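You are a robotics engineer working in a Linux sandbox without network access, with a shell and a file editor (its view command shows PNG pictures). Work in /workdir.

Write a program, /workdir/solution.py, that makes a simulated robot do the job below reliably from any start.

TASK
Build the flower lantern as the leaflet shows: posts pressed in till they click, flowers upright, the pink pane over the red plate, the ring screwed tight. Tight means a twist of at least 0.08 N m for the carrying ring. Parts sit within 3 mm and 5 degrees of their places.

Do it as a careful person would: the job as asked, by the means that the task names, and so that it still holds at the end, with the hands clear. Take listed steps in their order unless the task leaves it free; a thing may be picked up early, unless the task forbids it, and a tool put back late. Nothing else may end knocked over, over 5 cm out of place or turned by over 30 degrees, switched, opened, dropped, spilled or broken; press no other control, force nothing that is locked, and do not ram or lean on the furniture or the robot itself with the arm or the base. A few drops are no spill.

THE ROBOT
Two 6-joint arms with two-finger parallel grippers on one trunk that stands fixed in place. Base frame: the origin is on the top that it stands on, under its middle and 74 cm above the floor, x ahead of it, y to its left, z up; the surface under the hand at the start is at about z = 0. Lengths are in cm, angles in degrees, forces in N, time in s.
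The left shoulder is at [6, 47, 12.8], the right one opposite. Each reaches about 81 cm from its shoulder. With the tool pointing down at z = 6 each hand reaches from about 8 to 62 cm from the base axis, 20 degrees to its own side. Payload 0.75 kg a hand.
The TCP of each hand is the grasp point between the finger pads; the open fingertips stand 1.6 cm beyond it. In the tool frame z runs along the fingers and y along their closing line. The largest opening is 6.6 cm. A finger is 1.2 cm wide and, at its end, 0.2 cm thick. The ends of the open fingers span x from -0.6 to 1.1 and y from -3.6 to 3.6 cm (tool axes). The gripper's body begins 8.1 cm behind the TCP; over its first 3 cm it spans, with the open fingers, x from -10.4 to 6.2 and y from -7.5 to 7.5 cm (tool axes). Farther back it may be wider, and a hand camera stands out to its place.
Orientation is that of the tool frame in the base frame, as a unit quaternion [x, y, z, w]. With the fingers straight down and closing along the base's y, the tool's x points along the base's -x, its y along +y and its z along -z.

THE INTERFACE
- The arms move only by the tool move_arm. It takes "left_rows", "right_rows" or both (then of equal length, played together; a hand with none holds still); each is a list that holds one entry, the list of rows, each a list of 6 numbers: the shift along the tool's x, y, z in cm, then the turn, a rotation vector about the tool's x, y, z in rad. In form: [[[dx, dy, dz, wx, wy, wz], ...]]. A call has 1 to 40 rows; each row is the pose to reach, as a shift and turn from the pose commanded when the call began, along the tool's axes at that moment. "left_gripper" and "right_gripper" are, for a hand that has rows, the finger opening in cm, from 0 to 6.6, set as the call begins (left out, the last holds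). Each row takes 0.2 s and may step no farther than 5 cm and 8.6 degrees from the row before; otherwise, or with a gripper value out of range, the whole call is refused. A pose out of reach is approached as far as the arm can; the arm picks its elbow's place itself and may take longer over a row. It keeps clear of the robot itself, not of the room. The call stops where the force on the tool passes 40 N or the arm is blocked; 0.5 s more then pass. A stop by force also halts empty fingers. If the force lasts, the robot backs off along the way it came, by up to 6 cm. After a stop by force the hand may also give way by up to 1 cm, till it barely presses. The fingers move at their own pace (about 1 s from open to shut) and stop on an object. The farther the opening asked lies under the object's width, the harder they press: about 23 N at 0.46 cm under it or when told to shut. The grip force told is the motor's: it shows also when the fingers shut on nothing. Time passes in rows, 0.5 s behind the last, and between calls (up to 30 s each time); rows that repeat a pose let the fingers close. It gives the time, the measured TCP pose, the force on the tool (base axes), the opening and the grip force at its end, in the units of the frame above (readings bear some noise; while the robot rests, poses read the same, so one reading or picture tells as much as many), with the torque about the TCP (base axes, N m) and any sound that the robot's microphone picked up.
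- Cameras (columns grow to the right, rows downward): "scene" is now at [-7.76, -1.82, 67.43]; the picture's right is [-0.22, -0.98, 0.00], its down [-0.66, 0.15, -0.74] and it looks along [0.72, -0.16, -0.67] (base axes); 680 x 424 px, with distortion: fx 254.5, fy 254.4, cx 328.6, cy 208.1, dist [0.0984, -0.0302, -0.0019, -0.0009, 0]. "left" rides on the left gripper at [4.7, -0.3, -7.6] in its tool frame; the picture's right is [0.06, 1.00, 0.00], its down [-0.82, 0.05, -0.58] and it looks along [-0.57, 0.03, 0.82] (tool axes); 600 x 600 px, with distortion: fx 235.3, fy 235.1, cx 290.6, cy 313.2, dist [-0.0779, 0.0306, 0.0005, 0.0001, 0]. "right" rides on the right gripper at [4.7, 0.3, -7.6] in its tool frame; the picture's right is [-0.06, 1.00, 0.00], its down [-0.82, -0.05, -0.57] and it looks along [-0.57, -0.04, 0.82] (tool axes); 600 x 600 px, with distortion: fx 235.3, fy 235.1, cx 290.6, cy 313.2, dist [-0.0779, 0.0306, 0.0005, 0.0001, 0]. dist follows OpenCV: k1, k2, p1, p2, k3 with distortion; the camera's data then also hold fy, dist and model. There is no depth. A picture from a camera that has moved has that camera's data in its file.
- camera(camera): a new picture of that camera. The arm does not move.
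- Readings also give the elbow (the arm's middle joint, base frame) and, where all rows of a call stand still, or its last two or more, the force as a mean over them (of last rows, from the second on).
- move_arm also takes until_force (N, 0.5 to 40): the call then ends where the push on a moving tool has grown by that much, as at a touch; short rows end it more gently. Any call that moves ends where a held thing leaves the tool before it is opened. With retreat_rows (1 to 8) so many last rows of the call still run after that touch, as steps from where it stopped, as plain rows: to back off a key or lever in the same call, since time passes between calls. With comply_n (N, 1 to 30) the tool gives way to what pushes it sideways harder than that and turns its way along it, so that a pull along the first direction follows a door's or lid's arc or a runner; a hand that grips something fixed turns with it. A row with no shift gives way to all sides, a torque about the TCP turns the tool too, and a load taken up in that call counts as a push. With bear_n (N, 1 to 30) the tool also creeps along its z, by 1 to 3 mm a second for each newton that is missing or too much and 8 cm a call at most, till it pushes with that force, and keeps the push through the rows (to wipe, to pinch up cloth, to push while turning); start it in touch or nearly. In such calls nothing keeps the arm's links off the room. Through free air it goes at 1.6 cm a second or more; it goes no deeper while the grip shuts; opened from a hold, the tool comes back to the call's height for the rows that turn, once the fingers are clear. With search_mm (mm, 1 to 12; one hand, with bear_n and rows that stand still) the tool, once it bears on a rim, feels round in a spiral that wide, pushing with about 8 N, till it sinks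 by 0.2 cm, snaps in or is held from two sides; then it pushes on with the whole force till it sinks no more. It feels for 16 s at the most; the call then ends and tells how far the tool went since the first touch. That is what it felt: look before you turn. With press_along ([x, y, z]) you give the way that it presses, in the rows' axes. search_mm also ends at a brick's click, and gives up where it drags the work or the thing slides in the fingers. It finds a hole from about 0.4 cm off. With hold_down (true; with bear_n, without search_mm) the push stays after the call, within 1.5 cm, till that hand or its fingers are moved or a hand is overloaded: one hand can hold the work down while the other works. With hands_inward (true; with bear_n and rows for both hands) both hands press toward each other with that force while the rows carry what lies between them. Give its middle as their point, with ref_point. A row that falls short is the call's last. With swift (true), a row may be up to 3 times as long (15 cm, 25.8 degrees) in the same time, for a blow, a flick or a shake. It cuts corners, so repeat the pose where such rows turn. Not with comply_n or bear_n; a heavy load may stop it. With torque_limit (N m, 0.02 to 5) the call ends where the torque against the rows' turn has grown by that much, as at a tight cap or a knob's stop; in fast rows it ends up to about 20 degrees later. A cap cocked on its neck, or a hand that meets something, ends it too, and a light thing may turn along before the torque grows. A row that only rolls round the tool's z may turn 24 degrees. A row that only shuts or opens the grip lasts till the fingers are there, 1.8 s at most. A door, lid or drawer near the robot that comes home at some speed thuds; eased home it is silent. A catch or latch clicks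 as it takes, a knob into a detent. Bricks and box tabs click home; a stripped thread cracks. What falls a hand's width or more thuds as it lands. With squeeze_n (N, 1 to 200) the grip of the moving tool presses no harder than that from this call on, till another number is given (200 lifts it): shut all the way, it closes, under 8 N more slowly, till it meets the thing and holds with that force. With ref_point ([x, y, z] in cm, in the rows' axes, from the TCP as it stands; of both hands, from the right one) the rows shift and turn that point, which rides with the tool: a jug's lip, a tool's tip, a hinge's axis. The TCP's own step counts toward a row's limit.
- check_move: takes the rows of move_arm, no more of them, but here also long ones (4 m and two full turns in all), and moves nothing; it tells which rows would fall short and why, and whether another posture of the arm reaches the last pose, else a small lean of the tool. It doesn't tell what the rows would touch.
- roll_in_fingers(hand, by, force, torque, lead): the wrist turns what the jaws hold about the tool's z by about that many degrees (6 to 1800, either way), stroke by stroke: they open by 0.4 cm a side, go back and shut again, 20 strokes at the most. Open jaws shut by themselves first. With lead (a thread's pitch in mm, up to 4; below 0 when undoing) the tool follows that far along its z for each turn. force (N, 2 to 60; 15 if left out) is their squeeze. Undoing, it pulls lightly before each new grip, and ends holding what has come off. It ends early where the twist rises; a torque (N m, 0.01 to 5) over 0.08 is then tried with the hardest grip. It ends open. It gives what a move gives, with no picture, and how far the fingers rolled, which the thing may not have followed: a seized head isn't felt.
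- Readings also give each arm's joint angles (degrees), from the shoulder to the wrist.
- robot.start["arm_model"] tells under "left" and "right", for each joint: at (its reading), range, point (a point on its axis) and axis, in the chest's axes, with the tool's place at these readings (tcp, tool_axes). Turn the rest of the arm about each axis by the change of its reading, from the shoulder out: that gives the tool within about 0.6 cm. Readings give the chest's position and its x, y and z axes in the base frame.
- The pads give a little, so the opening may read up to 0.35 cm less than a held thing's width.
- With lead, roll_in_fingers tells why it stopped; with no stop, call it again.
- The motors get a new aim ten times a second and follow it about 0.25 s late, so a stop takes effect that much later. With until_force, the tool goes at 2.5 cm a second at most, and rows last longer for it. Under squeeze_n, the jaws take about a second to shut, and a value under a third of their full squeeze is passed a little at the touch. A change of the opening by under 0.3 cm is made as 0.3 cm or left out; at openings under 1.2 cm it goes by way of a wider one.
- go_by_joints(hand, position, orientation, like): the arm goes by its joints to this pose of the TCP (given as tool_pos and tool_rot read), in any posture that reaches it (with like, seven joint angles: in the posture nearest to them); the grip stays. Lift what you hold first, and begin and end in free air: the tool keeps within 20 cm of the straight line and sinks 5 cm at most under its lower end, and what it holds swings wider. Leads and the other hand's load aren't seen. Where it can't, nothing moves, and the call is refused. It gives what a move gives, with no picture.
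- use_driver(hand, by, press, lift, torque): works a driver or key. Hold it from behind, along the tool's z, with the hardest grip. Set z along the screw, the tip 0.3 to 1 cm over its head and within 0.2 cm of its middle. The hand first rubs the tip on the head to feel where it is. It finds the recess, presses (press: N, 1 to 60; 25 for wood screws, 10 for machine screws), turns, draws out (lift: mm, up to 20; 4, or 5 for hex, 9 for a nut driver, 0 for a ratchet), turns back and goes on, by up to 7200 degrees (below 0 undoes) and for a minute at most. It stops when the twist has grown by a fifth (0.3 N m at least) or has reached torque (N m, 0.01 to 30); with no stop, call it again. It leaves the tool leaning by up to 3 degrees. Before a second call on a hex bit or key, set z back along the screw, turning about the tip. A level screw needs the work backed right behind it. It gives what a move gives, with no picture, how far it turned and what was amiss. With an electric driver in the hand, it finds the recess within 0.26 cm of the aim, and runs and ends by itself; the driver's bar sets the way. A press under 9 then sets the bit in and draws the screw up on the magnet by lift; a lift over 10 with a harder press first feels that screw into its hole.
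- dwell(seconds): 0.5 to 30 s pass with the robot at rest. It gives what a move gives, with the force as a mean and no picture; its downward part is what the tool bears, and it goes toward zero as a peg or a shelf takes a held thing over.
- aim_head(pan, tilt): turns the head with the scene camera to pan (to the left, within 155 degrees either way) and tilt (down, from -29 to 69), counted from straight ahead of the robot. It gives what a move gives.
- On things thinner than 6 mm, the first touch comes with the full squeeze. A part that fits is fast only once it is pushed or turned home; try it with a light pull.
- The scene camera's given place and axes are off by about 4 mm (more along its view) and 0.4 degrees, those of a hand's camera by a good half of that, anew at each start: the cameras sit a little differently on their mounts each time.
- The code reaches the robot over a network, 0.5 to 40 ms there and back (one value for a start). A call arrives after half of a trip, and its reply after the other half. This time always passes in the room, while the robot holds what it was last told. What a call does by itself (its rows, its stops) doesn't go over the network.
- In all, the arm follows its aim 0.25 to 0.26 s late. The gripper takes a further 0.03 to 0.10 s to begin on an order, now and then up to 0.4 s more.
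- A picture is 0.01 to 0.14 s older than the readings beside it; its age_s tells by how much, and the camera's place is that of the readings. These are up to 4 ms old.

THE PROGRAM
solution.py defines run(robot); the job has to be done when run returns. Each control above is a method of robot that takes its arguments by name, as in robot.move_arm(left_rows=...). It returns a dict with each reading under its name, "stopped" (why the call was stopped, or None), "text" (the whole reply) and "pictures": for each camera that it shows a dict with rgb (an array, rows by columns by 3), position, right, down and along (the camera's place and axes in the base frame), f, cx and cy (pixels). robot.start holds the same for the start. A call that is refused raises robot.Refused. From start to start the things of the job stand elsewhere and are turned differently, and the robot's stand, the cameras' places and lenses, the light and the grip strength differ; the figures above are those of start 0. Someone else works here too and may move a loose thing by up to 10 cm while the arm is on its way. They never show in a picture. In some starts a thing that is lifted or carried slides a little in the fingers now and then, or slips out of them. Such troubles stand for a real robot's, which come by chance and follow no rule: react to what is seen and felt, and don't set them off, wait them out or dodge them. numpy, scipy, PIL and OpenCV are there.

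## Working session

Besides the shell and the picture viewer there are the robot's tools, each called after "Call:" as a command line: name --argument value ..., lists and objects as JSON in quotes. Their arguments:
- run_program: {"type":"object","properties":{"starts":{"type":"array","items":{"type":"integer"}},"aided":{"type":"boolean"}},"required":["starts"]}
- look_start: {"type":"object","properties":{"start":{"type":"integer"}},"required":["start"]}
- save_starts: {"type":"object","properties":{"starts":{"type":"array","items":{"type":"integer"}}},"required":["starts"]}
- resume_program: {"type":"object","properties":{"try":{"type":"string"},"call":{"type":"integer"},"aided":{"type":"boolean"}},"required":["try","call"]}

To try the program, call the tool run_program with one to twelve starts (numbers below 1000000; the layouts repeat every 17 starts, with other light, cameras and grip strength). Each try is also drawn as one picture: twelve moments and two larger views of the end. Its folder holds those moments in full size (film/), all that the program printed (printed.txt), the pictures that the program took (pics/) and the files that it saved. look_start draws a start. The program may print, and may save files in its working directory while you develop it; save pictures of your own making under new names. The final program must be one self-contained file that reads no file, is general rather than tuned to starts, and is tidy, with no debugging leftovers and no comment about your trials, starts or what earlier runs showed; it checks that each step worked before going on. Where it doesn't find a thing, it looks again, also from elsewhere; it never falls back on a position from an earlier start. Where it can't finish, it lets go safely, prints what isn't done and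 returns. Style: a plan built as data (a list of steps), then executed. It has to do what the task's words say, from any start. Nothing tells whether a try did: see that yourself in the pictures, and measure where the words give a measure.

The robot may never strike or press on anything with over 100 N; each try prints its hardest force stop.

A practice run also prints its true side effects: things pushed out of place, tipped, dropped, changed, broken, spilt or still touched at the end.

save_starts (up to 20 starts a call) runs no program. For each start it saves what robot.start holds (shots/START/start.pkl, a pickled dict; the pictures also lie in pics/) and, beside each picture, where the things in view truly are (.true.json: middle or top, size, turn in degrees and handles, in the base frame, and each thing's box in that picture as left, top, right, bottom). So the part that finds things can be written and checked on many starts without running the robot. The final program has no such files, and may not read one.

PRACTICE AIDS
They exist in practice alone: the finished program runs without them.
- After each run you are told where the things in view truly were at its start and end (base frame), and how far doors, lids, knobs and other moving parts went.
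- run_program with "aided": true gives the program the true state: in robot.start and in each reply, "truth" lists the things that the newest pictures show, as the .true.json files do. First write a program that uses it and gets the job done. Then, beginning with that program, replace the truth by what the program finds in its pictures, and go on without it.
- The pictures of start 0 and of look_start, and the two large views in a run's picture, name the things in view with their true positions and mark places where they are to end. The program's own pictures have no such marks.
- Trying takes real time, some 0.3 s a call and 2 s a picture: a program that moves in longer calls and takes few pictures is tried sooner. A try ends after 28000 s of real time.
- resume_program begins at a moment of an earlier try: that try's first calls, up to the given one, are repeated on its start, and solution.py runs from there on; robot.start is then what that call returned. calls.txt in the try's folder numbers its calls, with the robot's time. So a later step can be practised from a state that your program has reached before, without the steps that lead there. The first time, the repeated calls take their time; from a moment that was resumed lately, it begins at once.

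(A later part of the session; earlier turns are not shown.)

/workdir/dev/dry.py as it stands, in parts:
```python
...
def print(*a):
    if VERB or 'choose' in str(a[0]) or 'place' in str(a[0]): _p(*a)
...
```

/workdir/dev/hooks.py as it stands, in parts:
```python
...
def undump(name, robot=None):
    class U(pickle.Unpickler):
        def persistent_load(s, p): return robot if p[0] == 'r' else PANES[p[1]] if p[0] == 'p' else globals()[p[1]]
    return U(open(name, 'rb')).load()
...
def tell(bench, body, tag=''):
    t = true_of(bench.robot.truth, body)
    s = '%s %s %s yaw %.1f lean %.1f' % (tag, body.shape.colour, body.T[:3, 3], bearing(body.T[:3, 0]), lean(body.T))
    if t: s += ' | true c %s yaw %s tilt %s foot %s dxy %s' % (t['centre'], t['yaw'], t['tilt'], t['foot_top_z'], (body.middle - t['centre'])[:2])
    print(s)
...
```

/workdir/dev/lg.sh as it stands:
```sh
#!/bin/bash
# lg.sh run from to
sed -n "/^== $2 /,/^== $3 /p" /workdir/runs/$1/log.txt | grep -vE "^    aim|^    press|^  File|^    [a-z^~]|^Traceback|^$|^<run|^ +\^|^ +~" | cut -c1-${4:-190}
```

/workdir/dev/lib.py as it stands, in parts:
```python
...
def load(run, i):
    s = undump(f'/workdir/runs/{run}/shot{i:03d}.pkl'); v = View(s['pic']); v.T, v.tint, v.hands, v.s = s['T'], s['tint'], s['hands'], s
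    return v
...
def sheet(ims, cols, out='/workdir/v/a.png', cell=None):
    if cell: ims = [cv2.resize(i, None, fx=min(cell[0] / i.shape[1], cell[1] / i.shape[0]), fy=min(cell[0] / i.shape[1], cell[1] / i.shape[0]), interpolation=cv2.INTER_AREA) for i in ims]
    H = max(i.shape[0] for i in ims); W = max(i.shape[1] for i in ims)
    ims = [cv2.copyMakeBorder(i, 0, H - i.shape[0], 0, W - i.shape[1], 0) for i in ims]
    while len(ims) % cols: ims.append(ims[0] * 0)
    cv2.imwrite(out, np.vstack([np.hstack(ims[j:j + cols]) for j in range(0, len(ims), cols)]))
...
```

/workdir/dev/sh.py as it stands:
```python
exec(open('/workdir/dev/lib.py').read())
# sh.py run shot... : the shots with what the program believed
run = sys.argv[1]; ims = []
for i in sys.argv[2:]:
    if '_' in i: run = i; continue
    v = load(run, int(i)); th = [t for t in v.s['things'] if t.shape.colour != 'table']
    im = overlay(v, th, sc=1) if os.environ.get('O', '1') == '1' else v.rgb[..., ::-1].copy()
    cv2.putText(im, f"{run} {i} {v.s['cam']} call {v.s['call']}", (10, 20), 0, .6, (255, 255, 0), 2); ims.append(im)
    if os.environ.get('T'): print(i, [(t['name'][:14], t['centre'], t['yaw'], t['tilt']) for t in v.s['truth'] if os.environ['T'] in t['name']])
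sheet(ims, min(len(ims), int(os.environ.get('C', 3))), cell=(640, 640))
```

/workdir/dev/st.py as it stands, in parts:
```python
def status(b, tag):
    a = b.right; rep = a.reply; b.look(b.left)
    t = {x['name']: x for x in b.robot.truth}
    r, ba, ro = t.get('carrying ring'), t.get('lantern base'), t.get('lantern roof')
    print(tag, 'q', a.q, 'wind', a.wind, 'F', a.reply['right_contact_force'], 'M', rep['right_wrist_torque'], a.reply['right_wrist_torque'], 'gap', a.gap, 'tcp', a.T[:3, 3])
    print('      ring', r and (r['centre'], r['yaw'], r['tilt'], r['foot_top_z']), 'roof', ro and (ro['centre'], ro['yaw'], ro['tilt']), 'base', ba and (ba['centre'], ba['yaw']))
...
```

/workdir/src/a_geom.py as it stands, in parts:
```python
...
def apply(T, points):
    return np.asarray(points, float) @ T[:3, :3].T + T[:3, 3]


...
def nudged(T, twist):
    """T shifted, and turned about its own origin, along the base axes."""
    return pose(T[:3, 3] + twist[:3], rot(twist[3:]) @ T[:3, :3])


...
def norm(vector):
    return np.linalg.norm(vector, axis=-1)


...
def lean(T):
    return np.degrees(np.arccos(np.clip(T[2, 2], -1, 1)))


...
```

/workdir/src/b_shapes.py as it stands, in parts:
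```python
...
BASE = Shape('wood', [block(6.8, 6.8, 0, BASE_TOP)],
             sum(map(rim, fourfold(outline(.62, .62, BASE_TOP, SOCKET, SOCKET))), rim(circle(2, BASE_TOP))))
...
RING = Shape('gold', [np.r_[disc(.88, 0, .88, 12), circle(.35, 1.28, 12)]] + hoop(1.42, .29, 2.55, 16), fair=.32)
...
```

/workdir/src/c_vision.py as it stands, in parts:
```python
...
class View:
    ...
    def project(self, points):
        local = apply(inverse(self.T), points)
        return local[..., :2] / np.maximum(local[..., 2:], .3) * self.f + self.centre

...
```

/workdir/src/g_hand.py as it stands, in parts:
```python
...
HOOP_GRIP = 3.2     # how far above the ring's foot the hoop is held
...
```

```bash
cd /workdir; for s in 42 34 49; do echo "## $s"; grep -E "clicked|heard|^== post|^== press" runs/038_start$s/log.txt | cut -c1-100 | tr '\n' '|' | sed 's/ clock [0-9]* real [0-9]* cpu [0-9]*//g; s/  */ /g'; echo; done; for s in 53 43 44; do echo "## $s"; dev/lg.sh 038_start$s ring tight 130 | grep -E "turned|twist|STOP|ring height" | cut -c1-110| tail -32 | sed 's/STOP.*/STOP/'; done
```

```text
## 42
 [149] {'heard': 'snap'}| clicked True|== post1 call 154| clicked False|== post2 call 197| [241] {'heard': 'snap'}| clicked True|== post3 call 246| clicked False|== post4 call 285| [294] {'heard': 'snap'}| clicked True| clicked False| [318] {'heard': 'snap'}| clicked True|== press call 320|
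## 34
 [157] {'heard': 'snap'}| clicked True|== post1 call 162| clicked False|== post2 call 204| [235] {'heard': 'snap'}| clicked True|== post3 call 240| [298] {'heard': 'snap'}| clicked True|== post4 call 303| [313] {'heard': 'snap'}| clicked True|== press call 315|
## 49
 [150] {'heard': 'snap'}| clicked True|== post1 call 155| [188] {'heard': 'snap'}| clicked True|== post2 call 193| [223] {'heard': 'snap'}| clicked True|== post3 call 228| clicked False|== post4 call 266| [275] {'heard': 'snap'}| clicked True|== press call 277|
## 53
  turned 179 twist 0.02 [-0.24  0.44  1.01  0.03 -0.84  0.62] [39.12 -9.89 22.95]
  turned 180 twist 0.02 [-0.14  0.84  0.5  -0.35 -0.57  0.12] [39.05 -9.37 22.46]
  turned 180 twist 0.05 [-0.29  1.02  0.05 -0.12 -0.33  0.22] [38.77 -9.32 22.8 ]
  turned 179 twist 0.08 [-0.71  0.98  0.33 -0.47 -0.37  0.75] [38.52 -8.4  22.75]
  turned 175 twist 0.08 [-0.75  0.17  1.73 -0.24 -1.19  4.7 ] [38.01 -7.3  22.74]
  turned 170 twist -0.00 [ 0.04  1.35 -0.45 -0.11 -0.14  9.57] [37.92 -7.07 22.35]
  turned 173 twist 0.01 [ 0.06  1.71 -1.18 -0.29  0.96  7.36] [37.77 -7.29 22.66]
   [838] STOP
  turned 99 twist -0.05 [0.   1.   0.45 0.   0.   0.  ] [38.01 -7.12 22.73]
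  ring height [ 0.13 -0.07 -0.12]
## 43
  turned 180 twist 0.07 [ 0.17  1.39 -0.5   0.03  0.34  0.31] [ 39.3  -11.58  23.4 ]
  turned 180 twist -0.03 [ 0.2   1.15 -0.07 -0.21 -0.09  0.13] [ 39.37 -11.51  22.94]
  turned 180 twist 0.04 [-0.11  0.92  0.45 -0.33 -0.58  0.15] [ 39.21 -10.85  22.93]
  turned 180 twist 0.04 [ 0.05  1.45 -0.64 -0.11  0.37  0.42] [ 38.9  -10.89  22.97]
  turned 180 twist 0.04 [ 0.03  1.27 -0.51  0.25  0.18  0.37] [ 38.82 -11.04  23.21]
  turned 180 twist 0.09 [-0.25  0.65  0.75  0.23 -0.61  0.18] [ 38.9  -10.71  23.17]
  turned 179 twist 0.06 [-0.25  1.04  0.14 -0.24 -0.13  0.37] [ 38.67 -10.13  22.78]
   [773] STOP
  turned 124 twist -0.02 [0.   1.   0.45 0.   0.   0.  ] [ 38.63 -10.08  23.01]
  ring height [ 0.07 -0.12 -0.06]
## 44
  turned 180 twist 0.06 [ 0.07  0.77  0.46 -0.12 -0.38  0.38] [ 39.43 -11.47  22.8 ]
  turned 179 twist 0.02 [-0.05  0.43  1.31  0.11 -1.02  0.66] [ 39.71 -10.86  22.63]
  turned 180 twist 0.07 [ 0.22  0.87  0.35  0.18 -0.26  0.31] [ 39.39 -11.32  22.9 ]
  turned 180 twist 0.04 [-0.09  0.92  0.35  0.06 -0.47  0.56] [ 39.32 -10.81  22.83]
  turned 180 twist 0.06 [ 0.16  0.98  0.17  0.12 -0.42  0.55] [ 39.19 -10.83  23.01]
  turned 180 twist 0.08 [-0.15  1.    0.01  0.02 -0.17  0.23] [ 39.17 -10.67  23.25]
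  turned 179 twist 0.02 [ 0.16  1.01  0.06 -0.17 -0.26  0.75] [ 39.19 -10.62  22.41]
   [832] STOP
  turned 170 twist -0.13 [0.   1.   0.45 0.   0.   0.  ] [ 39.21 -10.62  22.78]
   [855] STOP
  turned 2 twist -0.00 [0.   1.   0.45 0.   0.   0.  ] [ 38.88 -10.15  22.76]
  ring height [-0.02  0.04  0.07]
```

```bash
cd /workdir; cat > /tmp/q2.py <<'EOF'
exec(open('/workdir/dev/lib.py').read())
import re
for run in sys.argv[1:]:
    t = open(f'/workdir/runs/{run}/log.txt').read(); t = t[t.index('== ring '):]
    shots = [int(x) for x in re.findall(r'refit wood \[(\d+)\]', t)][:-2]
    turned = re.findall(r'turned (\d+) twist (\S+) \[(.*?)\] \[(.*?)\]', t); reg = re.findall(r'regrip \[(.*?)\] (\S+)', t); rf = re.findall(r'refit wood \[\d+\] \[.*?\] (\S+) \[(.*?)\]', t)
    print(run)
    for k, i in enumerate(shots):
        s = undump(f'/workdir/runs/{run}/shot{i:03d}.pkl'); base = [x for x in s['things'] if x.shape is BASE][0]; ring = [x for x in s['things'] if x.shape is RING][0]
        tw = np.array(rf[k][1].split(), float); B = nudged(base.T, tw); stud = apply(B @ ring.local, HOOP_GRIP * Z)
        tr = {x['name']: x for x in s['truth']}; r = tr.get('carrying ring'); ro = tr.get('lantern roof')
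        g = stud + np.array(reg[k][0].split(), float)[:3]; e = np.array(turned[k][3].split(), float)
        print(' q5 %.0f' % s['arms']['right']['q'][5], 'stud', stud, 'lean %.1f' % lean(B), rf[k][0], 'true', r and r['centre'], r and r['yaw'], ro and ro['yaw'], 'err', r and (stud - r['centre'])[:2], 'gap', reg[k][1], 'grip', (g - stud), 'h', (e - g)[:2], turned[k][:2])
EOF
python /tmp/q2.py 038_start53 038_start43 038_start50 038_start47; python dev/sh.py 038_start34 153 154 155 156 181 182
```

```text
038_start53
 q5 -8 stud [ 39.3  -10.2   22.75] lean 0.9 0.78 true [38.8, -10.4, 21.8] -125.0 0.0 err [0.5 0.2] gap 0.21 grip [0.   0.09 0.3 ] h [-0.18  0.22] ('179', '0.02')
 q5 -8 stud [39.12 -9.67 22.71] lean 0.8 0.74 true [38.6, -9.9, 21.7] 56.0 -3.0 err [0.52 0.23] gap 0.5 grip [ 0.14  0.16 -0.25] h [-0.21  0.14] ('180', '0.02')
 q5 -6 stud [39.24 -9.54 22.74] lean 0.9 0.78 true [38.8, -9.8, 21.7] -124.0 -4.0 err [0.44 0.26] gap 0.21 grip [-0.09  0.08  0.13] h [-0.38  0.14] ('180', '0.05')
 q5 -5 stud [39.   -9.05 22.77] lean 1.2 0.72 true [38.4, -9.3, 21.6] 55.0 -7.0 err [0.6  0.25] gap 0.21 grip [ 0.11  0.13 -0.04] h [-0.59  0.52] ('179', '0.08')
 q5 -2 stud [38.42 -7.99 22.73] lean 1.0 0.78 true [37.9, -8.2, 21.6] -125.0 -16.0 err [0.52 0.21] gap 0.21 grip [0.1  0.08 0.01] h [-0.51  0.61] ('175', '0.08')
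 q5 3 stud [38.   -7.   22.72] lean 0.9 0.77 true [37.5, -7.3, 21.5] 60.0 -23.0 err [0.5 0.3] gap 0.46 grip [-0.07 -0.03 -0.34] h [-0.01 -0.04] ('170', '-0.00')
 q5 2 stud [38.02 -6.99 22.73] lean 0.8 0.82 true [37.5, -7.2, 21.5] -116.0 -23.0 err [0.52 0.21] gap 0.23 grip [-0.07 -0.09  0.01] h [-0.18 -0.21] ('173', '0.01')
 q5 -5 stud [37.83 -7.09 22.71] lean 0.9 0.79 true [37.4, -7.4, 21.4] 62.0 -24.0 err [0.43 0.31] gap 0.23 grip [0.02 0.09 0.04] h [ 0.16 -0.12] ('99', '-0.05')
038_start43
 q5 -42 stud [ 39.4  -11.38  22.97] lean 0.6 0.90 true [39.2, -11.3, 21.8] 90.0 90.0 err [ 0.2  -0.08] gap 0.29 grip [-0.08  0.04  0.48] h [-0.02 -0.24] ('180', '0.07')
 q5 -43 stud [ 39.4  -11.42  23.01] lean 0.6 0.91 true [39.2, -11.3, 21.7] -90.0 90.0 err [ 0.2  -0.12] gap 0.2 grip [-0.07  0.16 -0.03] h [ 0.04 -0.25] ('180', '-0.03')
 q5 -43 stud [ 39.33 -11.19  22.99] lean 0.7 0.88 true [39.1, -11.1, 21.7] 91.0 88.0 err [ 0.23 -0.09] gap 0.21 grip [-0.09  0.17 -0.08] h [-0.03  0.17] ('180', '0.04')
 q5 -41 stud [ 39.04 -10.64  23.  ] lean 0.6 0.84 true [38.9, -10.5, 21.6] -88.0 85.0 err [ 0.14 -0.14] gap 0.25 grip [-0.11 -0.16  0.04] h [-0.03 -0.09] ('180', '0.04')
 q5 -37 stud [ 38.99 -10.81  23.01] lean 0.6 0.84 true [38.8, -10.7, 21.6] 90.0 84.0 err [ 0.19 -0.11] gap 0.29 grip [-0.06  0.02  0.36] h [-0.11 -0.25] ('180', '0.04')
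 q5 -38 stud [ 38.89 -10.87  23.  ] lean 0.6 0.84 true [38.7, -10.7, 21.5] -93.0 84.0 err [ 0.19 -0.17] gap 0.28 grip [ 0.05 -0.01  0.22] h [-0.04  0.17] ('180', '0.09')
 q5 -37 stud [ 38.94 -10.49  23.  ] lean 0.5 0.85 true [38.7, -10.4, 21.5] 86.0 83.0 err [ 0.24 -0.09] gap 0.21 grip [-0.08  0.13 -0.2 ] h [-0.19  0.23] ('179', '0.06')
 q5 -37 stud [ 38.71 -10.11  22.99] lean 0.8 0.80 true [38.5, -10.0, 21.4] -93.0 80.0 err [ 0.21 -0.11] gap 0.29 grip [-0.09  0.    0.04] h [0.01 0.03] ('124', '-0.02')
038_start50
 q5 -109 stud [ 39.09 -10.52  22.8 ] lean 0.7 0.85 true [39.5, -11.1, 21.8] -20.0 90.0 err [-0.41  0.58] gap 0.25 grip [-0.05 -0.09  0.39] h [0.32 0.02] ('180', '-0.01')
 q5 -109 stud [ 39.02 -10.54  22.82] lean 0.8 0.88 true [39.6, -11.2, 21.7] 159.0 90.0 err [-0.58  0.66] gap 0.45 grip [ 0.17 -0.06  0.01] h [ 0.25 -0.01] ('179', '0.10')
 q5 -109 stud [ 39.06 -10.52  22.84] lean 0.9 0.87 true [39.5, -11.1, 21.7] -20.0 90.0 err [-0.44  0.58] gap 0.31 grip [-0.12 -0.14  0.51] h [ 0.41 -0.02] ('180', '0.04')
 q5 -109 stud [ 38.99 -10.65  22.81] lean 0.9 0.88 true [39.5, -11.3, 21.6] 160.0 90.0 err [-0.51  0.65] gap 0.25 grip [-0.25  0.05  0.12] h [ 0.53 -0.23] ('179', '0.04')
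 q5 -110 stud [ 38.81 -10.74  22.83] lean 1.0 0.87 true [39.3, -11.4, 21.6] -19.0 90.0 err [-0.49  0.66] gap 0.28 grip [-0.2   0.13  0.1 ] h [ 0.57 -0.4 ] ('180', '0.07')
 q5 -111 stud [ 38.85 -10.91  22.84] lean 0.8 0.86 true [39.3, -11.5, 21.5] 161.0 89.0 err [-0.45  0.59] gap 0.22 grip [0.03 0.12 0.06] h [ 0.34 -0.08] ('180', '-0.01')
 q5 -110 stud [ 38.86 -10.81  22.81] lean 0.8 0.84 true [39.3, -11.4, 21.5] -19.0 89.0 err [-0.44  0.59] gap 0.22 grip [-0.12 -0.14  0.15] h [ 0.42 -0.09] ('180', '0.02')
 q5 -111 stud [ 38.84 -10.95  22.82] lean 0.9 0.87 true [39.3, -11.6, 21.4] 161.0 89.0 err [-0.46  0.65] gap 0.28 grip [-0.18  0.02  0.08] h [ 0.56 -0.06] ('158', '-0.12')
038_start47
 q5 -108 stud [ 39.37 -11.26  22.87] lean 0.5 0.79 true [39.8, -11.0, 21.7] 157.0 0.0 err [-0.43 -0.26] gap 0.29 grip [0.01 0.06 0.41] h [ 0.19 -0.19] ('180', '0.08')
 q5 -107 stud [ 39.44 -11.24  22.87] lean 0.5 0.81 true [39.8, -11.0, 21.7] -24.0 0.0 err [-0.36 -0.24] gap 0.44 grip [ 0.    0.1  -0.11] h [ 0.32 -0.22] ('180', '0.01')
 q5 -108 stud [ 39.49 -11.24  22.88] lean 0.5 0.81 true [39.9, -11.0, 21.6] 156.0 0.0 err [-0.41 -0.24] gap 0.21 grip [-0.04 -0.05  0.04] h [ 0.13 -0.22] ('179', '0.05')
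 q5 -108 stud [ 39.35 -11.25  22.88] lean 0.6 0.83 true [39.8, -11.1, 21.6] -23.0 1.0 err [-0.45 -0.15] gap 0.26 grip [ 0.08 -0.03  0.01] h [ 0.08 -0.14] ('180', '0.06')
 q5 -109 stud [ 39.38 -11.25  22.88] lean 0.5 0.82 true [39.8, -11.1, 21.5] 157.0 1.0 err [-0.42 -0.15] gap 0.21 grip [-0.18  0.02 -0.19] h [ 0.43 -0.15] ('180', '0.04')
 q5 -109 stud [ 39.33 -11.23  22.87] lean 0.5 0.80 true [39.7, -11.0, 21.5] -22.0 0.0 err [-0.37 -0.23] gap 0.26 grip [-0.2   0.04  0.11] h [ 0.41 -0.29] ('180', '0.03')
 q5 -109 stud [ 39.25 -11.25  22.85] lean 0.5 0.78 true [39.7, -11.0, 21.4] 158.0 0.0 err [-0.45 -0.25] gap 0.26 grip [-0.03  0.   -0.02] h [ 0.24 -0.12] ('179', '0.15')
```

View /workdir/v/a.png

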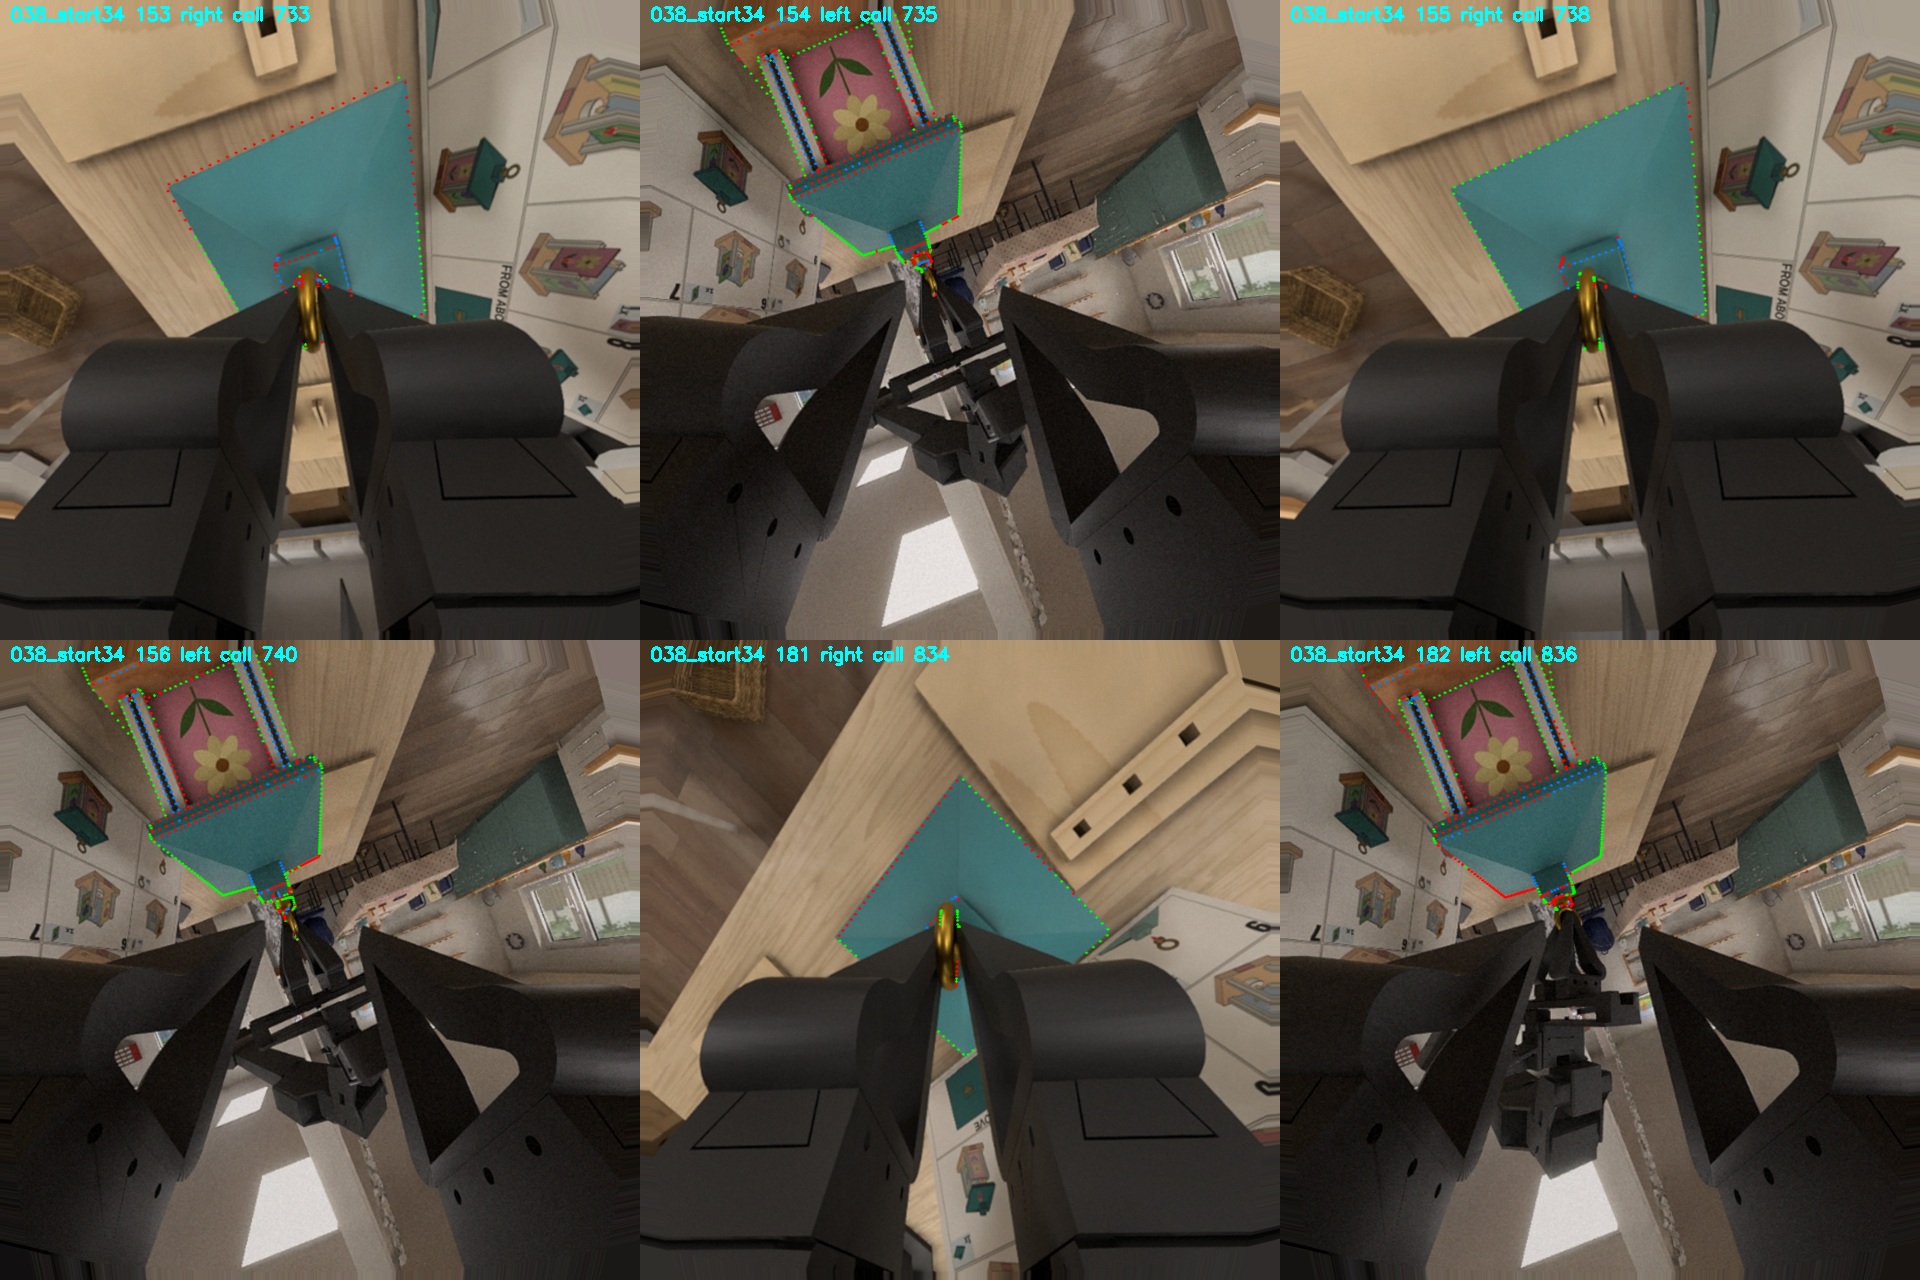

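```bash
cd /workdir; sed -n '/^== post4/,/^== press/p' runs/038_start42/log.txt | cut -c1-170; sed -n '/^== post1/,/^== post2/p' runs/038_start42/log.txt | grep -vE "refit|aim " | tail -14 | cut -c1-190; echo; for r in runs/038_* runs/033_*; do sed -n '/^== light/,/^== press/p' $r/log.txt | awk '/^    press/{n++} /clicked/{printf "%d%s ", n, substr($2,1,1); n=0}'; echo; done
```

```text
== post4 call 285 clock 401 real 1079 cpu 95
    press [ 0.03  0.17  0.11  0.19 -0.11  0.1 ] [-0.7, -0.9, 6.9] [ 0.08  1.05  0.51 -0.04  0.07 -0.2 ]
    press [ 0.04  0.19  0.14  0.18 -0.16  0.1 ] [0.2, -0.5, 11.5] [ 0.06  1.34  0.73 -0.17  0.2  -0.27]
    press [ 0.03  0.18  0.15 -0.01 -0.08 -0.24] [-1.2, -0.9, 12.8] [ 0.04  1.64  0.95 -0.11  0.23 -0.01]
   [294] {'heard': 'snap'}
    press [ 0.1   0.25  0.24 -0.02 -0.24 -0.17] [5.0, 3.5, 20.0] [-0.05  1.87  1.08 -0.09  0.44  0.09]
  clicked True
    press [-0.07  0.08  0.87  0.   -0.7   0.11] [0.3, 1.0, 6.4] [-0.15  1.09  0.39 -0.06  0.12  0.11]
    press [-0.17  0.48  0.38  0.03  0.28 -0.04] [-6.5, -5.9, 4.0] [ 0.01  1.    0.59 -0.09 -0.37  0.19]
    press [-0.15  0.44  0.44 -0.02  0.16 -0.01] [-3.5, -3.8, 5.6] [ 0.1   1.07  0.59 -0.06 -0.44  0.18]
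    press [-0.14  0.45  0.42 -0.02  0.16  0.  ] [-6.6, -6.9, 6.5] [ 0.2   1.11  0.62 -0.04 -0.56  0.18]
    press [-0.15  0.49  0.37 -0.02  0.17 -0.01] [-4.6, -5.1, 6.3] [ 0.3   1.12  0.7  -0.03 -0.68  0.19]
  clicked False
    press [-0.02  0.17 -0.07 -0.01  0.16 -0.01] [-2.6, -3.1, 8.0] [ 0.19  0.97  0.67  0.09 -0.1   0.26]
    press [-0.04  0.17 -0.02  0.06 -0.04 -0.06] [3.8, 3.3, 15.8] [ 0.22  1.19  0.97  0.03 -0.01  0.31]
    press [-0.03  0.05  0.18  0.06 -0.12 -0.06] [5.2, 5.2, 18.4] [ 0.24  1.54  1.08 -0.01  0.1   0.35]
   [318] {'heard': 'snap'}
    press [ 0.06  0.01  0.41 -0.13 -0.37  0.23] [3.4, 3.5, 20.6] [0.17 1.88 1.03 0.13 0.44 0.11]
  clicked True
== press call 320 clock 434 real 1138 cpu 96
  dip [-0.01 -0.03 -0.18] [-5.6, -5.0, 2.3] [ 0.01  1.21 -0.04 -0.18  0.09  0.24]
  dip [-0.03 -0.09 -0.92] [-2.7, -2.5, 2.5] [-0.07  0.94  0.16  0.03  0.08 -0.17]
  rel white [ 4.83 -4.61  7.19] lean 1.8 err [ 0.03 -0.11  0.59] tilt 2 foot [1.4, 14.2] base [39.0, -11.0, 1.2] 0.0
  is_at [-0.   -0.04 -0.33 -1.02  1.28 -0.43]
  in [ 0.09  0.08  0.23  0.07 -0.01 -0.1 ] [12.9, 11.2, 1.9] [ 0.15 -0.9   0.89 -0.22 -0.54  0.18]
  rel white [ 4.74 -4.66  7.3 ] lean 0.2 err [-0.06 -0.06  0.6 ] tilt 0 foot [1.5, 14.2] base [39.0, -11.0, 1.2] 0.0
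  is_at [ 0.07  0.03  0.21  0.16 -0.01 -0.35]
    press [ 0.    0.21  0.16 -0.02 -0.21  0.05] [1.1, 1.6, 9.8] [ 0.11  1.01  0.94 -0.09 -0.23 -0.07]
    press [ 0.09  0.23  0.17 -0.18 -0.24 -0.15] [-3.4, -2.1, 8.7] [ 0.01  1.27  1.15  0.08 -0.06  0.1 ]
    press [ 0.14  0.28  0.13 -0.3  -0.13  0.27] [-3.8, -3.2, 10.2] [-0.1   1.48  1.4   0.33  0.   -0.22]
  clicked False
  rel white [ 4.73 -4.71  7.04] lean 0.3 err [ 0.03 -0.11  0.54] tilt 0 foot [1.3, 14.0] base [39.0, -11.0, 1.2] 0.0
  accept [ 0.06 -0.02  0.05  0.17 -0.05 -0.55]
== post2 call 197 clock 303 real 860 cpu 82

3T 3F 3T 3T 3T 
3T 3F 3T 3F 4T 5F 4T 
3T 3T 3T 3T 
3T 3T 3T 3T 
3T 3T 3T 3T 
3T 3T 3T 3T 
3T 3T 3T 1T 
3T 3T 3T 3T 
3T 3T 3T 3F 3T 
3T 3T 3T 3T 
3T 3T 3T 3T 
3T 3T 3T 3T 
3T 3T 3T 3F 5F 7F 
3T 3T 3T 3T 
3T 3T 3T 3T 
3T 3T 3T 3T 
3T 3T 3T 3T 
3T 3T 2T 3F 3T 
3T 3T 3T 3T 
3T 3T 3T 3T 
3T 3T 3T 3T 

3T 3T 3T 3T 
3T 3T 3T 3T 
```

```bash
cd /workdir; for x in "44 plate trouble334" "47 yellow trouble479" "52 roof trouble670"; do set -- $x; echo "#### $x"; dev/lg.sh 038_start$1 $2 $3 170 | sed 's/ base \[.*//' | tail -16; done; echo; dev/lg.sh 038_start46 blue yellow 150 | grep -E "is_at|dip|in \[|rel|aimed" | sed 's/ base \[.*//' | head -50
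```

```text
#### 44 plate trouble334
  joint 0.79
  rel blue [ 4.51 -0.16 19.33] lean 3.9 err [-0.19  0.14  0.03] tilt 4 foot [14.6, 26.4]
  is_at [-0.06 -0.03  0.01 -0.31 -0.18  0.24]
  aimed [-0.06 -0.03  0.71] [-0.31 -0.18  0.24]
  dip [-0.33  0.13 -0.5 ] [-11.8, -7.3, -4.1] [-0.    1.19 -0.69 -0.45  0.41 -0.  ]
  refit wood [70] [0.77 0.77 0.66] 0.77 [ 0.    0.    0.02  0.04 -0.03 -0.01]
  refit wood [71] [0.77 0.77] 0.77 [-0.19  0.14 -0.13  0.32  0.33 -0.14]
  refit blue [70, 71] [0.82] 0.82 [-0.01 -0.01  0.03  0.03 -0.09 -0.23]
  joint 0.78
  rel blue [ 4.39  0.02 18.11] lean 3.7 err [-0.21  0.12  0.01] tilt 4 foot [13.4, 25.1]
  is_at [-0.31  0.14  0.16 -0.67  1.25  0.29]
  in [ 0.12  0.31  0.87  1.46 -0.4  -0.39] [-8.8, -6.2, 2.6] [ 0.45  1.5  -0.16 -1.11  0.44  0.15]
  refit wood [72] [0.25 0.21 0.22 0.22] 0.00 [0. 0. 0. 0. 0. 0.]
  refit wood [73] [0.25 0.32 0.28 0.27] 0.00 [0. 0. 0. 0. 0. 0.]
Trouble in trying to slide in the blue pane: the lantern is not where it was
== trouble334 call 334 clock 482 real 1261 cpu 106
#### 47 yellow trouble479
  joint 0.74
  rel green [ 5.04 -0.27 19.3 ] lean 4.1 err [ 0.34 -0.07 -0.1 ] tilt 4 foot [14.7, 26.5]
  is_at [ 0.08 -0.07  0.08 -0.17 -0.44 -0.01]
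  aimed [-0.07 -0.    0.74] [-0.09 -0.21  0.06]
  dip [-0.25  0.15 -0.54] [-9.1, -4.4, -2.2] [-0.15  1.12 -0.61 -0.2   0.61  0.18]
  refit wood [100] [0.73 0.73] 0.73 [ 0.05  0.05 -0.03  0.16 -0.06 -0.  ]
  refit wood [101] [0.73 0.73 0.54 0.56] 0.73 [-0.22  0.17 -0.04  0.28  0.07 -0.31]
  refit green [100, 101] [0.69 0.7  0.39] 0.70 [-0.03  0.02  0.03  0.19 -0.03  0.12]
  joint 0.74
  rel green [ 4.8  -0.04 18.01] lean 4.2 err [ 0.3  -0.14 -0.09] tilt 4 foot [13.4, 25.1]
  is_at [-0.25  0.16  0.17 -0.71  1.01  0.26]
  in [ 0.45  0.08  1.13  1.18 -1.08 -0.36] [-9.2, -8.4, 4.2] [ 0.54  1.62  0.25 -0.53  0.26  0.25]
  refit wood [102] [0.37 0.37 0.36 0.36] 0.00 [0. 0. 0. 0. 0. 0.]
  refit wood [103] [0.21 0.32 0.34 0.33] 0.00 [0. 0. 0. 0. 0. 0.]
Trouble in trying to slide in the green pane: the lantern is not where it was
== trouble479 call 479 clock 685 real 1656 cpu 133
#### 52 roof trouble670
== roof call 656 clock 976 real 2318 cpu 202
  choose left cost 2.64 tilt 51 heading -0
  choose left cost 2.64 tilt 51 heading -0
  travel growth 0.1 15 ((array([25.09, -5.89, 32.41]), 3.0), (array([36.66, 30.6 ,  7.43]), np.float64(0.8434169997553767)))
  refit gold [146] [0.82] 0.82 [-0.07 -0.04  0.19  0.36  0.92 -0.37]
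  examine 146 trust 0.82 gold [41.72 30.4   1.  ] yaw 95.7 lean 0.4 | true c [41.1, 30.5, 3.1] yaw 95.0 tilt 0 foot [0.9, 5.2] dxy [ 0.6  -0.09]
  choose left cost 2.15 tilt 50 heading -1
  refit gold [147, 146] [0.8] 0.80 [ 0.01  0.01 -0.    0.11  0.49 -0.34]
  refit gold [147] [0.82] 0.82 [-0.    0.    0.    0.01  0.   -0.01]
  examine 147 trust 0.82 gold [41.72 30.42  1.01] yaw 95.3 lean 0.4 | true c [41.1, 30.5, 3.1] yaw 95.0 tilt 0 foot [0.9, 5.2] dxy [ 0.63 -0.07]
  at grasp [-0.04  0.03 -0.07  0.13  0.13 -0.19]
  gap 0.22 23.4 [ 0.1  -0.03  0.03  0.13 -0.16 -0.45]
Trouble in trying to set the ring on its stud: the fingers have missed the part
== trouble670 call 670 clock 1006 real 2368 cpu 210

  rel yellow [-0.47  4.85 20.71] lean 1.1 err [-0.17 -0.25  0.11] tilt 1 foot [16.2, 27.5]
  rel yellow [-0.32  4.41 19.42] lean 5.2 err [-0.12 -0.29  0.12] tilt 5 foot [14.6, 26.4]
  is_at [ 0.12 -0.02  0.04  0.25 -0.28 -0.37]
  aimed [-0.02  0.03  1.01] [ 0.17 -0.53 -0.02]
  dip [ 0.13  0.31 -0.26] [-4.4, -9.8, -2.3] [-0.03  0.77  0.45  0.12 -0.23 -0.02]
  dip [ 0.22  0.38 -0.53] [-5.7, -11.5, -2.8] [ 0.03  0.81  0.47  0.15 -0.41  0.14]
  rel yellow [-0.2   4.99 18.14] lean 4.8 err [-0.1  -0.31  0.14] tilt 4 foot [13.3, 25.1]
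  is_at [ 0.22  0.36  0.14 -1.46  0.21 -0.27]
  rel yellow [-0.16  5.05 19.69] lean 4.8 err [-0.06 -0.25  0.09] tilt 4 foot [14.9, 26.7]
  rel yellow [-0.22  4.56 19.65] lean 4.9 err [-0.12 -0.24  0.05] tilt 4 foot [14.9, 26.7]
  is_at [ 0.18  0.12  0.3   0.36  0.09 -0.17]
  aimed [0.08 0.19 0.75] [ 0.07 -0.05 -0.01]
  dip [ 0.19  0.45 -0.43] [-8.0, -15.5, -5.7] [ 0.02  0.4   0.76  0.12 -0.36  0.03]
  rel yellow [-0.15  5.07 18.16] lean 4.1 err [-0.15 -0.23  0.06] tilt 4 foot [13.4, 25.1]
  is_at [ 0.19  0.47  0.2  -1.06  0.83  0.02]
  rel yellow [-0.03  5.14 19.87] lean 4.2 err [-0.03 -0.26  0.07] tilt 4 foot [15.1, 26.8]
  rel yellow [-0.49  4.41 19.36] lean 5.0 err [-0.09 -0.19  0.06] tilt 4 foot [14.6, 26.4]
  is_at [-0.08 -0.11 -0.01 -0.01 -0.13  0.46]
  aimed [-0.07 -0.17  0.58] [-0.06 -0.24  0.67]
  dip [-0.03 -0.41 -0.06] [-5.2, -11.1, 1.9] [ 0.14  1.48 -0.24  0.3   0.35  0.03]
  dip [ 0.59 -0.58 -0.35] [-2.0, -8.9, 6.4] [ 0.47  1.95 -0.03  0.77  0.73 -0.18]
  rel yellow [-0.19  4.   18.3 ] lean 1.1 err [-0.09 -0.3   0.1 ] tilt 2 foot [13.7, 25.1]
  is_at [-0.38 -0.48  0.69 -0.54  5.92 -0.6 ]
  rel yellow [-0.48  4.01 19.21] lean 1.6 err [-0.18 -0.29  0.11] tilt 2 foot [14.6, 26.1]
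  rel yellow [-0.15  4.38 19.3 ] lean 5.3 err [-0.15 -0.32  0.1 ] tilt 5 foot [14.4, 26.3]
  is_at [ 0.32 -0.07 -0.1  -0.25 -0.42 -0.32]
  aimed [ 0.04 -0.08  0.13] [-0.88 -0.21  0.06]
  dip [ 0.12 -0.01 -0.48] [-0.5, 0.3, 3.4] [ 0.05  0.84 -0.06  0.26  0.55  0.02]
  rel yellow [-0.28  4.56 18.12] lean 4.9 err [-0.08 -0.24  0.12] tilt 5 foot [13.3, 25.1]
  is_at [ 0.13 -0.06  0.11 -1.47  0.03  0.21]
  in [ 0.13 -0.02 -0.33 -0.3  -0.3   0.1 ] [-6.7, -11.7, -3.3] [-0.2   0.62 -0.76  0.62  0.37 -0.38]
  rel yellow [-0.03  4.6  15.47] lean 0.9 err [-0.03 -0.2   0.07] tilt 0 foot [11.0, 22.2]
  is_at [ 0.12  0.05 -0.4  -0.15 -0.29  0.13]
  rel yellow [-0.    4.62  6.89] lean 0.6 err [-0.2  -0.18  0.09] tilt 0 foot [2.4, 13.6]
```

```bash
cd /workdir; cat > /tmp/q3.py <<'EOF'
exec(open('/workdir/dev/lib.py').read())
ims = []
for run, shots in (('038_start44', (70, 71, 72, 73)), ('038_start47', (100, 101, 102, 103))):
    for i in shots:
        v = load(run, i); th = [t for t in v.s['things'] if t.shape.colour != 'table']; base = [t for t in th if t.shape is BASE][0]
        c = v.project(apply(base.T, (4.7, 0, 13))); r = 150 if v.s['cam'] == 'right' else 110
        im = cv2.getRectSubPix(v.rgb[..., ::-1].copy(), (2 * r, 2 * r), tuple(map(float, c))); ims.append(cv2.resize(im, (480, 480), interpolation=cv2.INTER_CUBIC))
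        print(i, [(t['name'][:6], t['centre'], t['yaw'], t['tilt']) for t in v.s['truth'] if t['centre'][1] < 0 and t['centre'][1] > -20 and 'leaf' not in t['name'] and 'voti' not in t['name']])
sheet(ims, 4)
EOF
python /tmp/q3.py; cat > /tmp/q4.py <<'EOF'
import re, glob, numpy as np
np.set_printoptions(precision=2, suppress=True, linewidth=200)
vec = lambda l, k=0: np.array(re.findall(r'\[(.*?)\]', l)[k].replace(',', ' ').split(), float)
rows = []
for run in sorted(glob.glob('/workdir/runs/032*') + glob.glob('/workdir/runs/033*') + glob.glob('/workdir/runs/038*')):
    L = [l for l in open(run + '/log.txt') if re.match(r'  (rel|is_at|in \[|dip|aimed)|Trouble', l)]
    for i, l in enumerate(L):
        if l.startswith('  in [') and L[i - 2].split()[1] in ('blue', 'yellow', 'green', 'pink'):
            p = vec(L[i - 2]); k = int(abs(p[1]) > abs(p[0])); s = np.sign(p[k]); e = vec(L[i - 1]); d = vec(L[i - 3]); inn = vec(l)
            ok = L[i + 1].startswith('  rel') and L[i + 2].startswith('  is_at') and np.linalg.norm(vec(L[i + 2])[:2]) < .42 and vec(L[i + 2])[2] < .45
            rows.append((run[-11:], 'xy'[k] + '+-'[int(s < 0)], e[k] * s, e[1 - k], e[2], e[5], d[k] * s, inn[2], ok))
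rows.sort(key=lambda r: -abs(r[2]))
for r in rows[:22] + [r for r in rows[22:] if not r[-1]]: print(r[0], r[1], np.array(r[2:-1]), r[-1])
print(len(rows), np.percentile([abs(r[2]) for r in rows], [50, 75, 90]))
EOF
python /tmp/q4.py;  sed -n '/^== post4/,/^== press/p' runs/033_start17/log.txt | cut -c1-130; dev/lg.sh 033_start17 post3 post4 | tail -8
```

```text
70 [('lanter', [39.0, -11.1, 1.2], -90.0, 0), ('blue f', [43.6, -11.2, 19.2], 91.0, 4), ('groove', [34.4, -15.9, 7.6], 91.0, 0), ('groove', [34.4, -6.5, 7.6], 91.0, 0), ('groove', [43.8, -15.8, 7.6], 91.0, 0), ('groove', [43.8, -6.4, 7.6], 91.0, 0)]
71 [('lanter', [39.0, -11.1, 1.2], -90.0, 0), ('blue f', [43.6, -11.2, 19.3], 91.0, 4), ('groove', [34.4, -15.9, 7.6], 91.0, 0), ('groove', [34.4, -6.5, 7.6], 91.0, 0), ('groove', [43.8, -15.8, 7.6], 91.0, 0), ('groove', [43.8, -6.4, 7.6], 91.0, 0)]
72 [('lanter', [39.0, -10.9, 2.1], -90.0, 8), ('blue f', [43.8, -9.7, 18.1], 90.0, 21), ('groove', [34.4, -14.7, 9.0], 91.0, 8), ('groove', [34.4, -5.4, 7.7], 91.0, 8), ('groove', [43.8, -14.6, 9.0], 91.0, 8), ('groove', [43.8, -5.3, 7.7], 91.0, 8)]
73 [('lanter', [39.0, -10.9, 2.1], -90.0, 8), ('blue f', [43.8, -9.7, 18.1], 90.0, 21), ('groove', [34.4, -14.6, 9.1], 91.0, 8), ('groove', [34.4, -5.3, 7.7], 91.0, 8), ('groove', [43.8, -14.6, 9.0], 91.0, 8), ('groove', [43.8, -5.3, 7.7], 91.0, 8)]
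100 [('lanter', [39.8, -11.3, 1.2], 0.0, 0), ('blue f', [39.9, -6.5, 8.0], 0.0, 0), ('yellow', [35.1, -11.2, 8.0], 91.0, 0), ('green ', [44.3, -11.2, 19.3], 91.0, 4), ('groove', [35.1, -15.9, 7.6], 90.0, 0), ('groove', [35.1, -6.5, 7.6], 90.0, 0), ('groove', [44.5, -15.9, 7.6], 90.0, 0), ('groove', [44.5, -6.5, 7.6], 90.0, 0)]
101 [('lanter', [39.8, -11.3, 1.2], 0.0, 0), ('blue f', [39.9, -6.5, 8.0], 0.0, 0), ('yellow', [35.1, -11.2, 8.0], 91.0, 0), ('green ', [44.3, -11.2, 19.3], 91.0, 4), ('groove', [35.1, -15.9, 7.6], 90.0, 0), ('groove', [35.1, -6.5, 7.6], 90.0, 0), ('groove', [44.5, -15.9, 7.6], 90.0, 0), ('groove', [44.5, -6.5, 7.6], 90.0, 0)]
102 [('lanter', [39.8, -11.1, 1.9], 0.0, 6), ('blue f', [39.9, -5.6, 8.1], 1.0, 7), ('yellow', [35.1, -10.3, 8.6], 91.0, 6), ('green ', [44.8, -10.2, 18.3], 91.0, 17), ('groove', [35.2, -15.0, 8.7], 90.0, 6), ('groove', [35.1, -5.7, 7.7], 90.0, 6), ('groove', [44.6, -15.0, 8.7], 91.0, 6), ('groove', [44.5, -5.6, 7.7], 90.0, 6)]
103 [('lanter', [39.8, -11.1, 1.9], 0.0, 7), ('blue f', [39.9, -5.5, 8.1], 1.0, 7), ('yellow', [35.1, -10.2, 8.7], 91.0, 7), ('green ', [44.7, -10.1, 18.3], 91.0, 17), ('groove', [35.2, -15.0, 8.7], 90.0, 7), ('groove', [35.1, -5.6, 7.7], 90.0, 7), ('groove', [44.6, -14.9, 8.7], 91.0, 6), ('groove', [44.5, -5.6, 7.7], 90.0, 7)]
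038_start44 x+ [-0.31  0.14  0.16  0.29 -0.33  0.87] False
038_start43 x- [-0.26  0.23  0.21 -0.29 -0.21 -0.19] True
038_start47 x+ [-0.25  0.16  0.17  0.26 -0.25  1.13] False
038_start52 x+ [ 0.23  0.18  0.08  0.06  0.24 -0.38] True
038_start47 x+ [ 0.14  0.21  0.12 -0.13  0.19  0.03] True
033_start39 y+ [-0.13 -0.17  0.12 -0.46 -0.14  0.  ] True
038_start52 y+ [0.13 0.13 0.21 0.22 0.12 0.17] True
038_start53 y- [-0.12 -0.1   0.17 -0.14 -0.15 -0.32] True
033_start25 y+ [-0.1   0.06  0.1  -0.4  -0.16 -0.1 ] True
033_start27 y+ [-0.1  -0.08  0.13  0.27 -0.12  0.02] True
038_start45 x- [-0.1   0.1   0.11 -0.35 -0.12 -0.2 ] True
038_start47 y+ [-0.1  -0.14 -0.15  0.07 -0.19 -0.14] True
038_start49 x+ [-0.1  -0.07  0.09 -0.29 -0.11 -0.  ] True
038_start50 x+ [-0.1  -0.11  0.11 -0.13 -0.11 -0.04] True
033_start24 x+ [-0.09  0.04  0.04  0.65 -0.17  0.02] True
033_start24 x- [-0.09  0.02  0.12 -0.27 -0.1  -0.13] True
033_start26 y+ [ 0.09 -0.1   0.11 -0.37  0.11  0.09] True
033_start39 x- [ 0.09 -0.15 -0.09 -0.28  0.06 -0.14] True
038_start42 x+ [-0.09 -0.08 -0.24  0.27 -0.02 -0.41] True
038_start43 x+ [-0.09  0.07  0.1   0.22 -0.06 -0.17] True
038_start48 x+ [-0.09 -0.08 -0.14  0.01 -0.07 -0.16] True
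038_start49 y+ [-0.09  0.01 -0.14 -0.41 -0.11 -0.15] True
81 [0.06 0.09 0.1 ]
== post4 call 303 clock 485 real 1348 cpu 180
    press [ 0.05  0.18  0.68 -0.06 -0.45 -0.31] [0.3, 0.5, 4.9] [-0.03  1.01  0.04  0.14  0.53 -0.14]
    press [ 0.04  0.36  0.6  -0.08 -0.29 -0.31] [-3.3, -4.2, 1.8] [-0.06  1.06 -0.03  0.2   0.69  0.08]
    press [ 0.02  0.44  0.59  0.04 -0.05  0.15] [-4.3, -5.5, 2.5] [-0.07  1.09 -0.11  0.14  0.65 -0.17]
    press [ 0.04  0.62  0.68 -0.03 -0.18  0.19] [-2.8, -3.2, 0.3] [-0.11  0.95 -0.3   0.18  0.82 -0.31]
    press [ 0.05  0.68  0.65 -0.05  0.05  0.3 ] [-4.6, -6.4, -1.8] [-0.14  0.82 -0.43  0.22  0.71 -0.56]
  clicked False
    press [ 0.07 -0.02  0.19 -0.05 -0.28  0.08] [-4.4, -4.7, 8.0] [-0.2   1.16  0.5  -0.02  0.08 -0.09]
    press [-0.08  1.04  0.36 -0.03 -0.02  0.07] [-0.4, 1.2, 2.0] [-0.1   0.44  0.5  -0.    0.02 -0.13]
    press [-0.01  1.17  0.53 -0.12  0.08  0.15] [4.2, 4.4, 2.8] [-0.11 -0.08  0.37  0.11 -0.07 -0.27]
    press [-0.01  1.11  0.69 -0.12 -0.02  0.15] [3.9, 3.8, -0.4] [-0.1  -0.51  0.14  0.19 -0.03 -0.37]
    press [-0.08  1.13  0.56  0.09  0.26  0.03] [2.8, 1.7, -4.0] [-0.02 -0.97  0.09  0.06 -0.3  -0.36]
    press [ 0.02  0.74  0.61 -0.03  0.04 -0.05] [4.0, 5.0, -3.3] [-0.06 -1.04 -0.05  0.13 -0.26 -0.3 ]
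    press [ 0.01  0.39  0.55  0.   -0.06 -0.11] [6.1, 4.6, 0.6] [-0.07 -0.87 -0.11  0.11 -0.19 -0.21]
  clicked False
A post stands in its socket and is pressed hard, but no click was heard.
== press call 328 clock 509 real 1385 cpu 180
  rel white [-4.71 -5.05  6.98] lean 2.6 err [-0.11 -0.25  0.38] tilt 0 foot [1.4, 14.1] base [38.8, -11.0, 1.2] -179.0
  is_at [ 0.    0.01  0.17  0.02 -0.25  0.28]
  clicked False
  refit wood [67] [0.76 0.76 0.52 0.47] 0.76 [-0.06  0.1   0.   -0.03 -0.09 -0.08]
  refit white [67] [0.9  0.77 0.76 0.9 ] 0.90 [-0.1   0.08  0.23  0.3  -0.2   0.44]
  rel white [-4.75 -5.11  6.94] lean 2.8 err [-0.15 -0.21  0.44] tilt 0 foot [1.3, 14.0] base [38.8, -11.0, 1.2] -179.0
  accept [-0.04 -0.02  0.23  0.33 -0.11  0.52]
== post4 call 303 clock 485 real 1348 cpu 180
```

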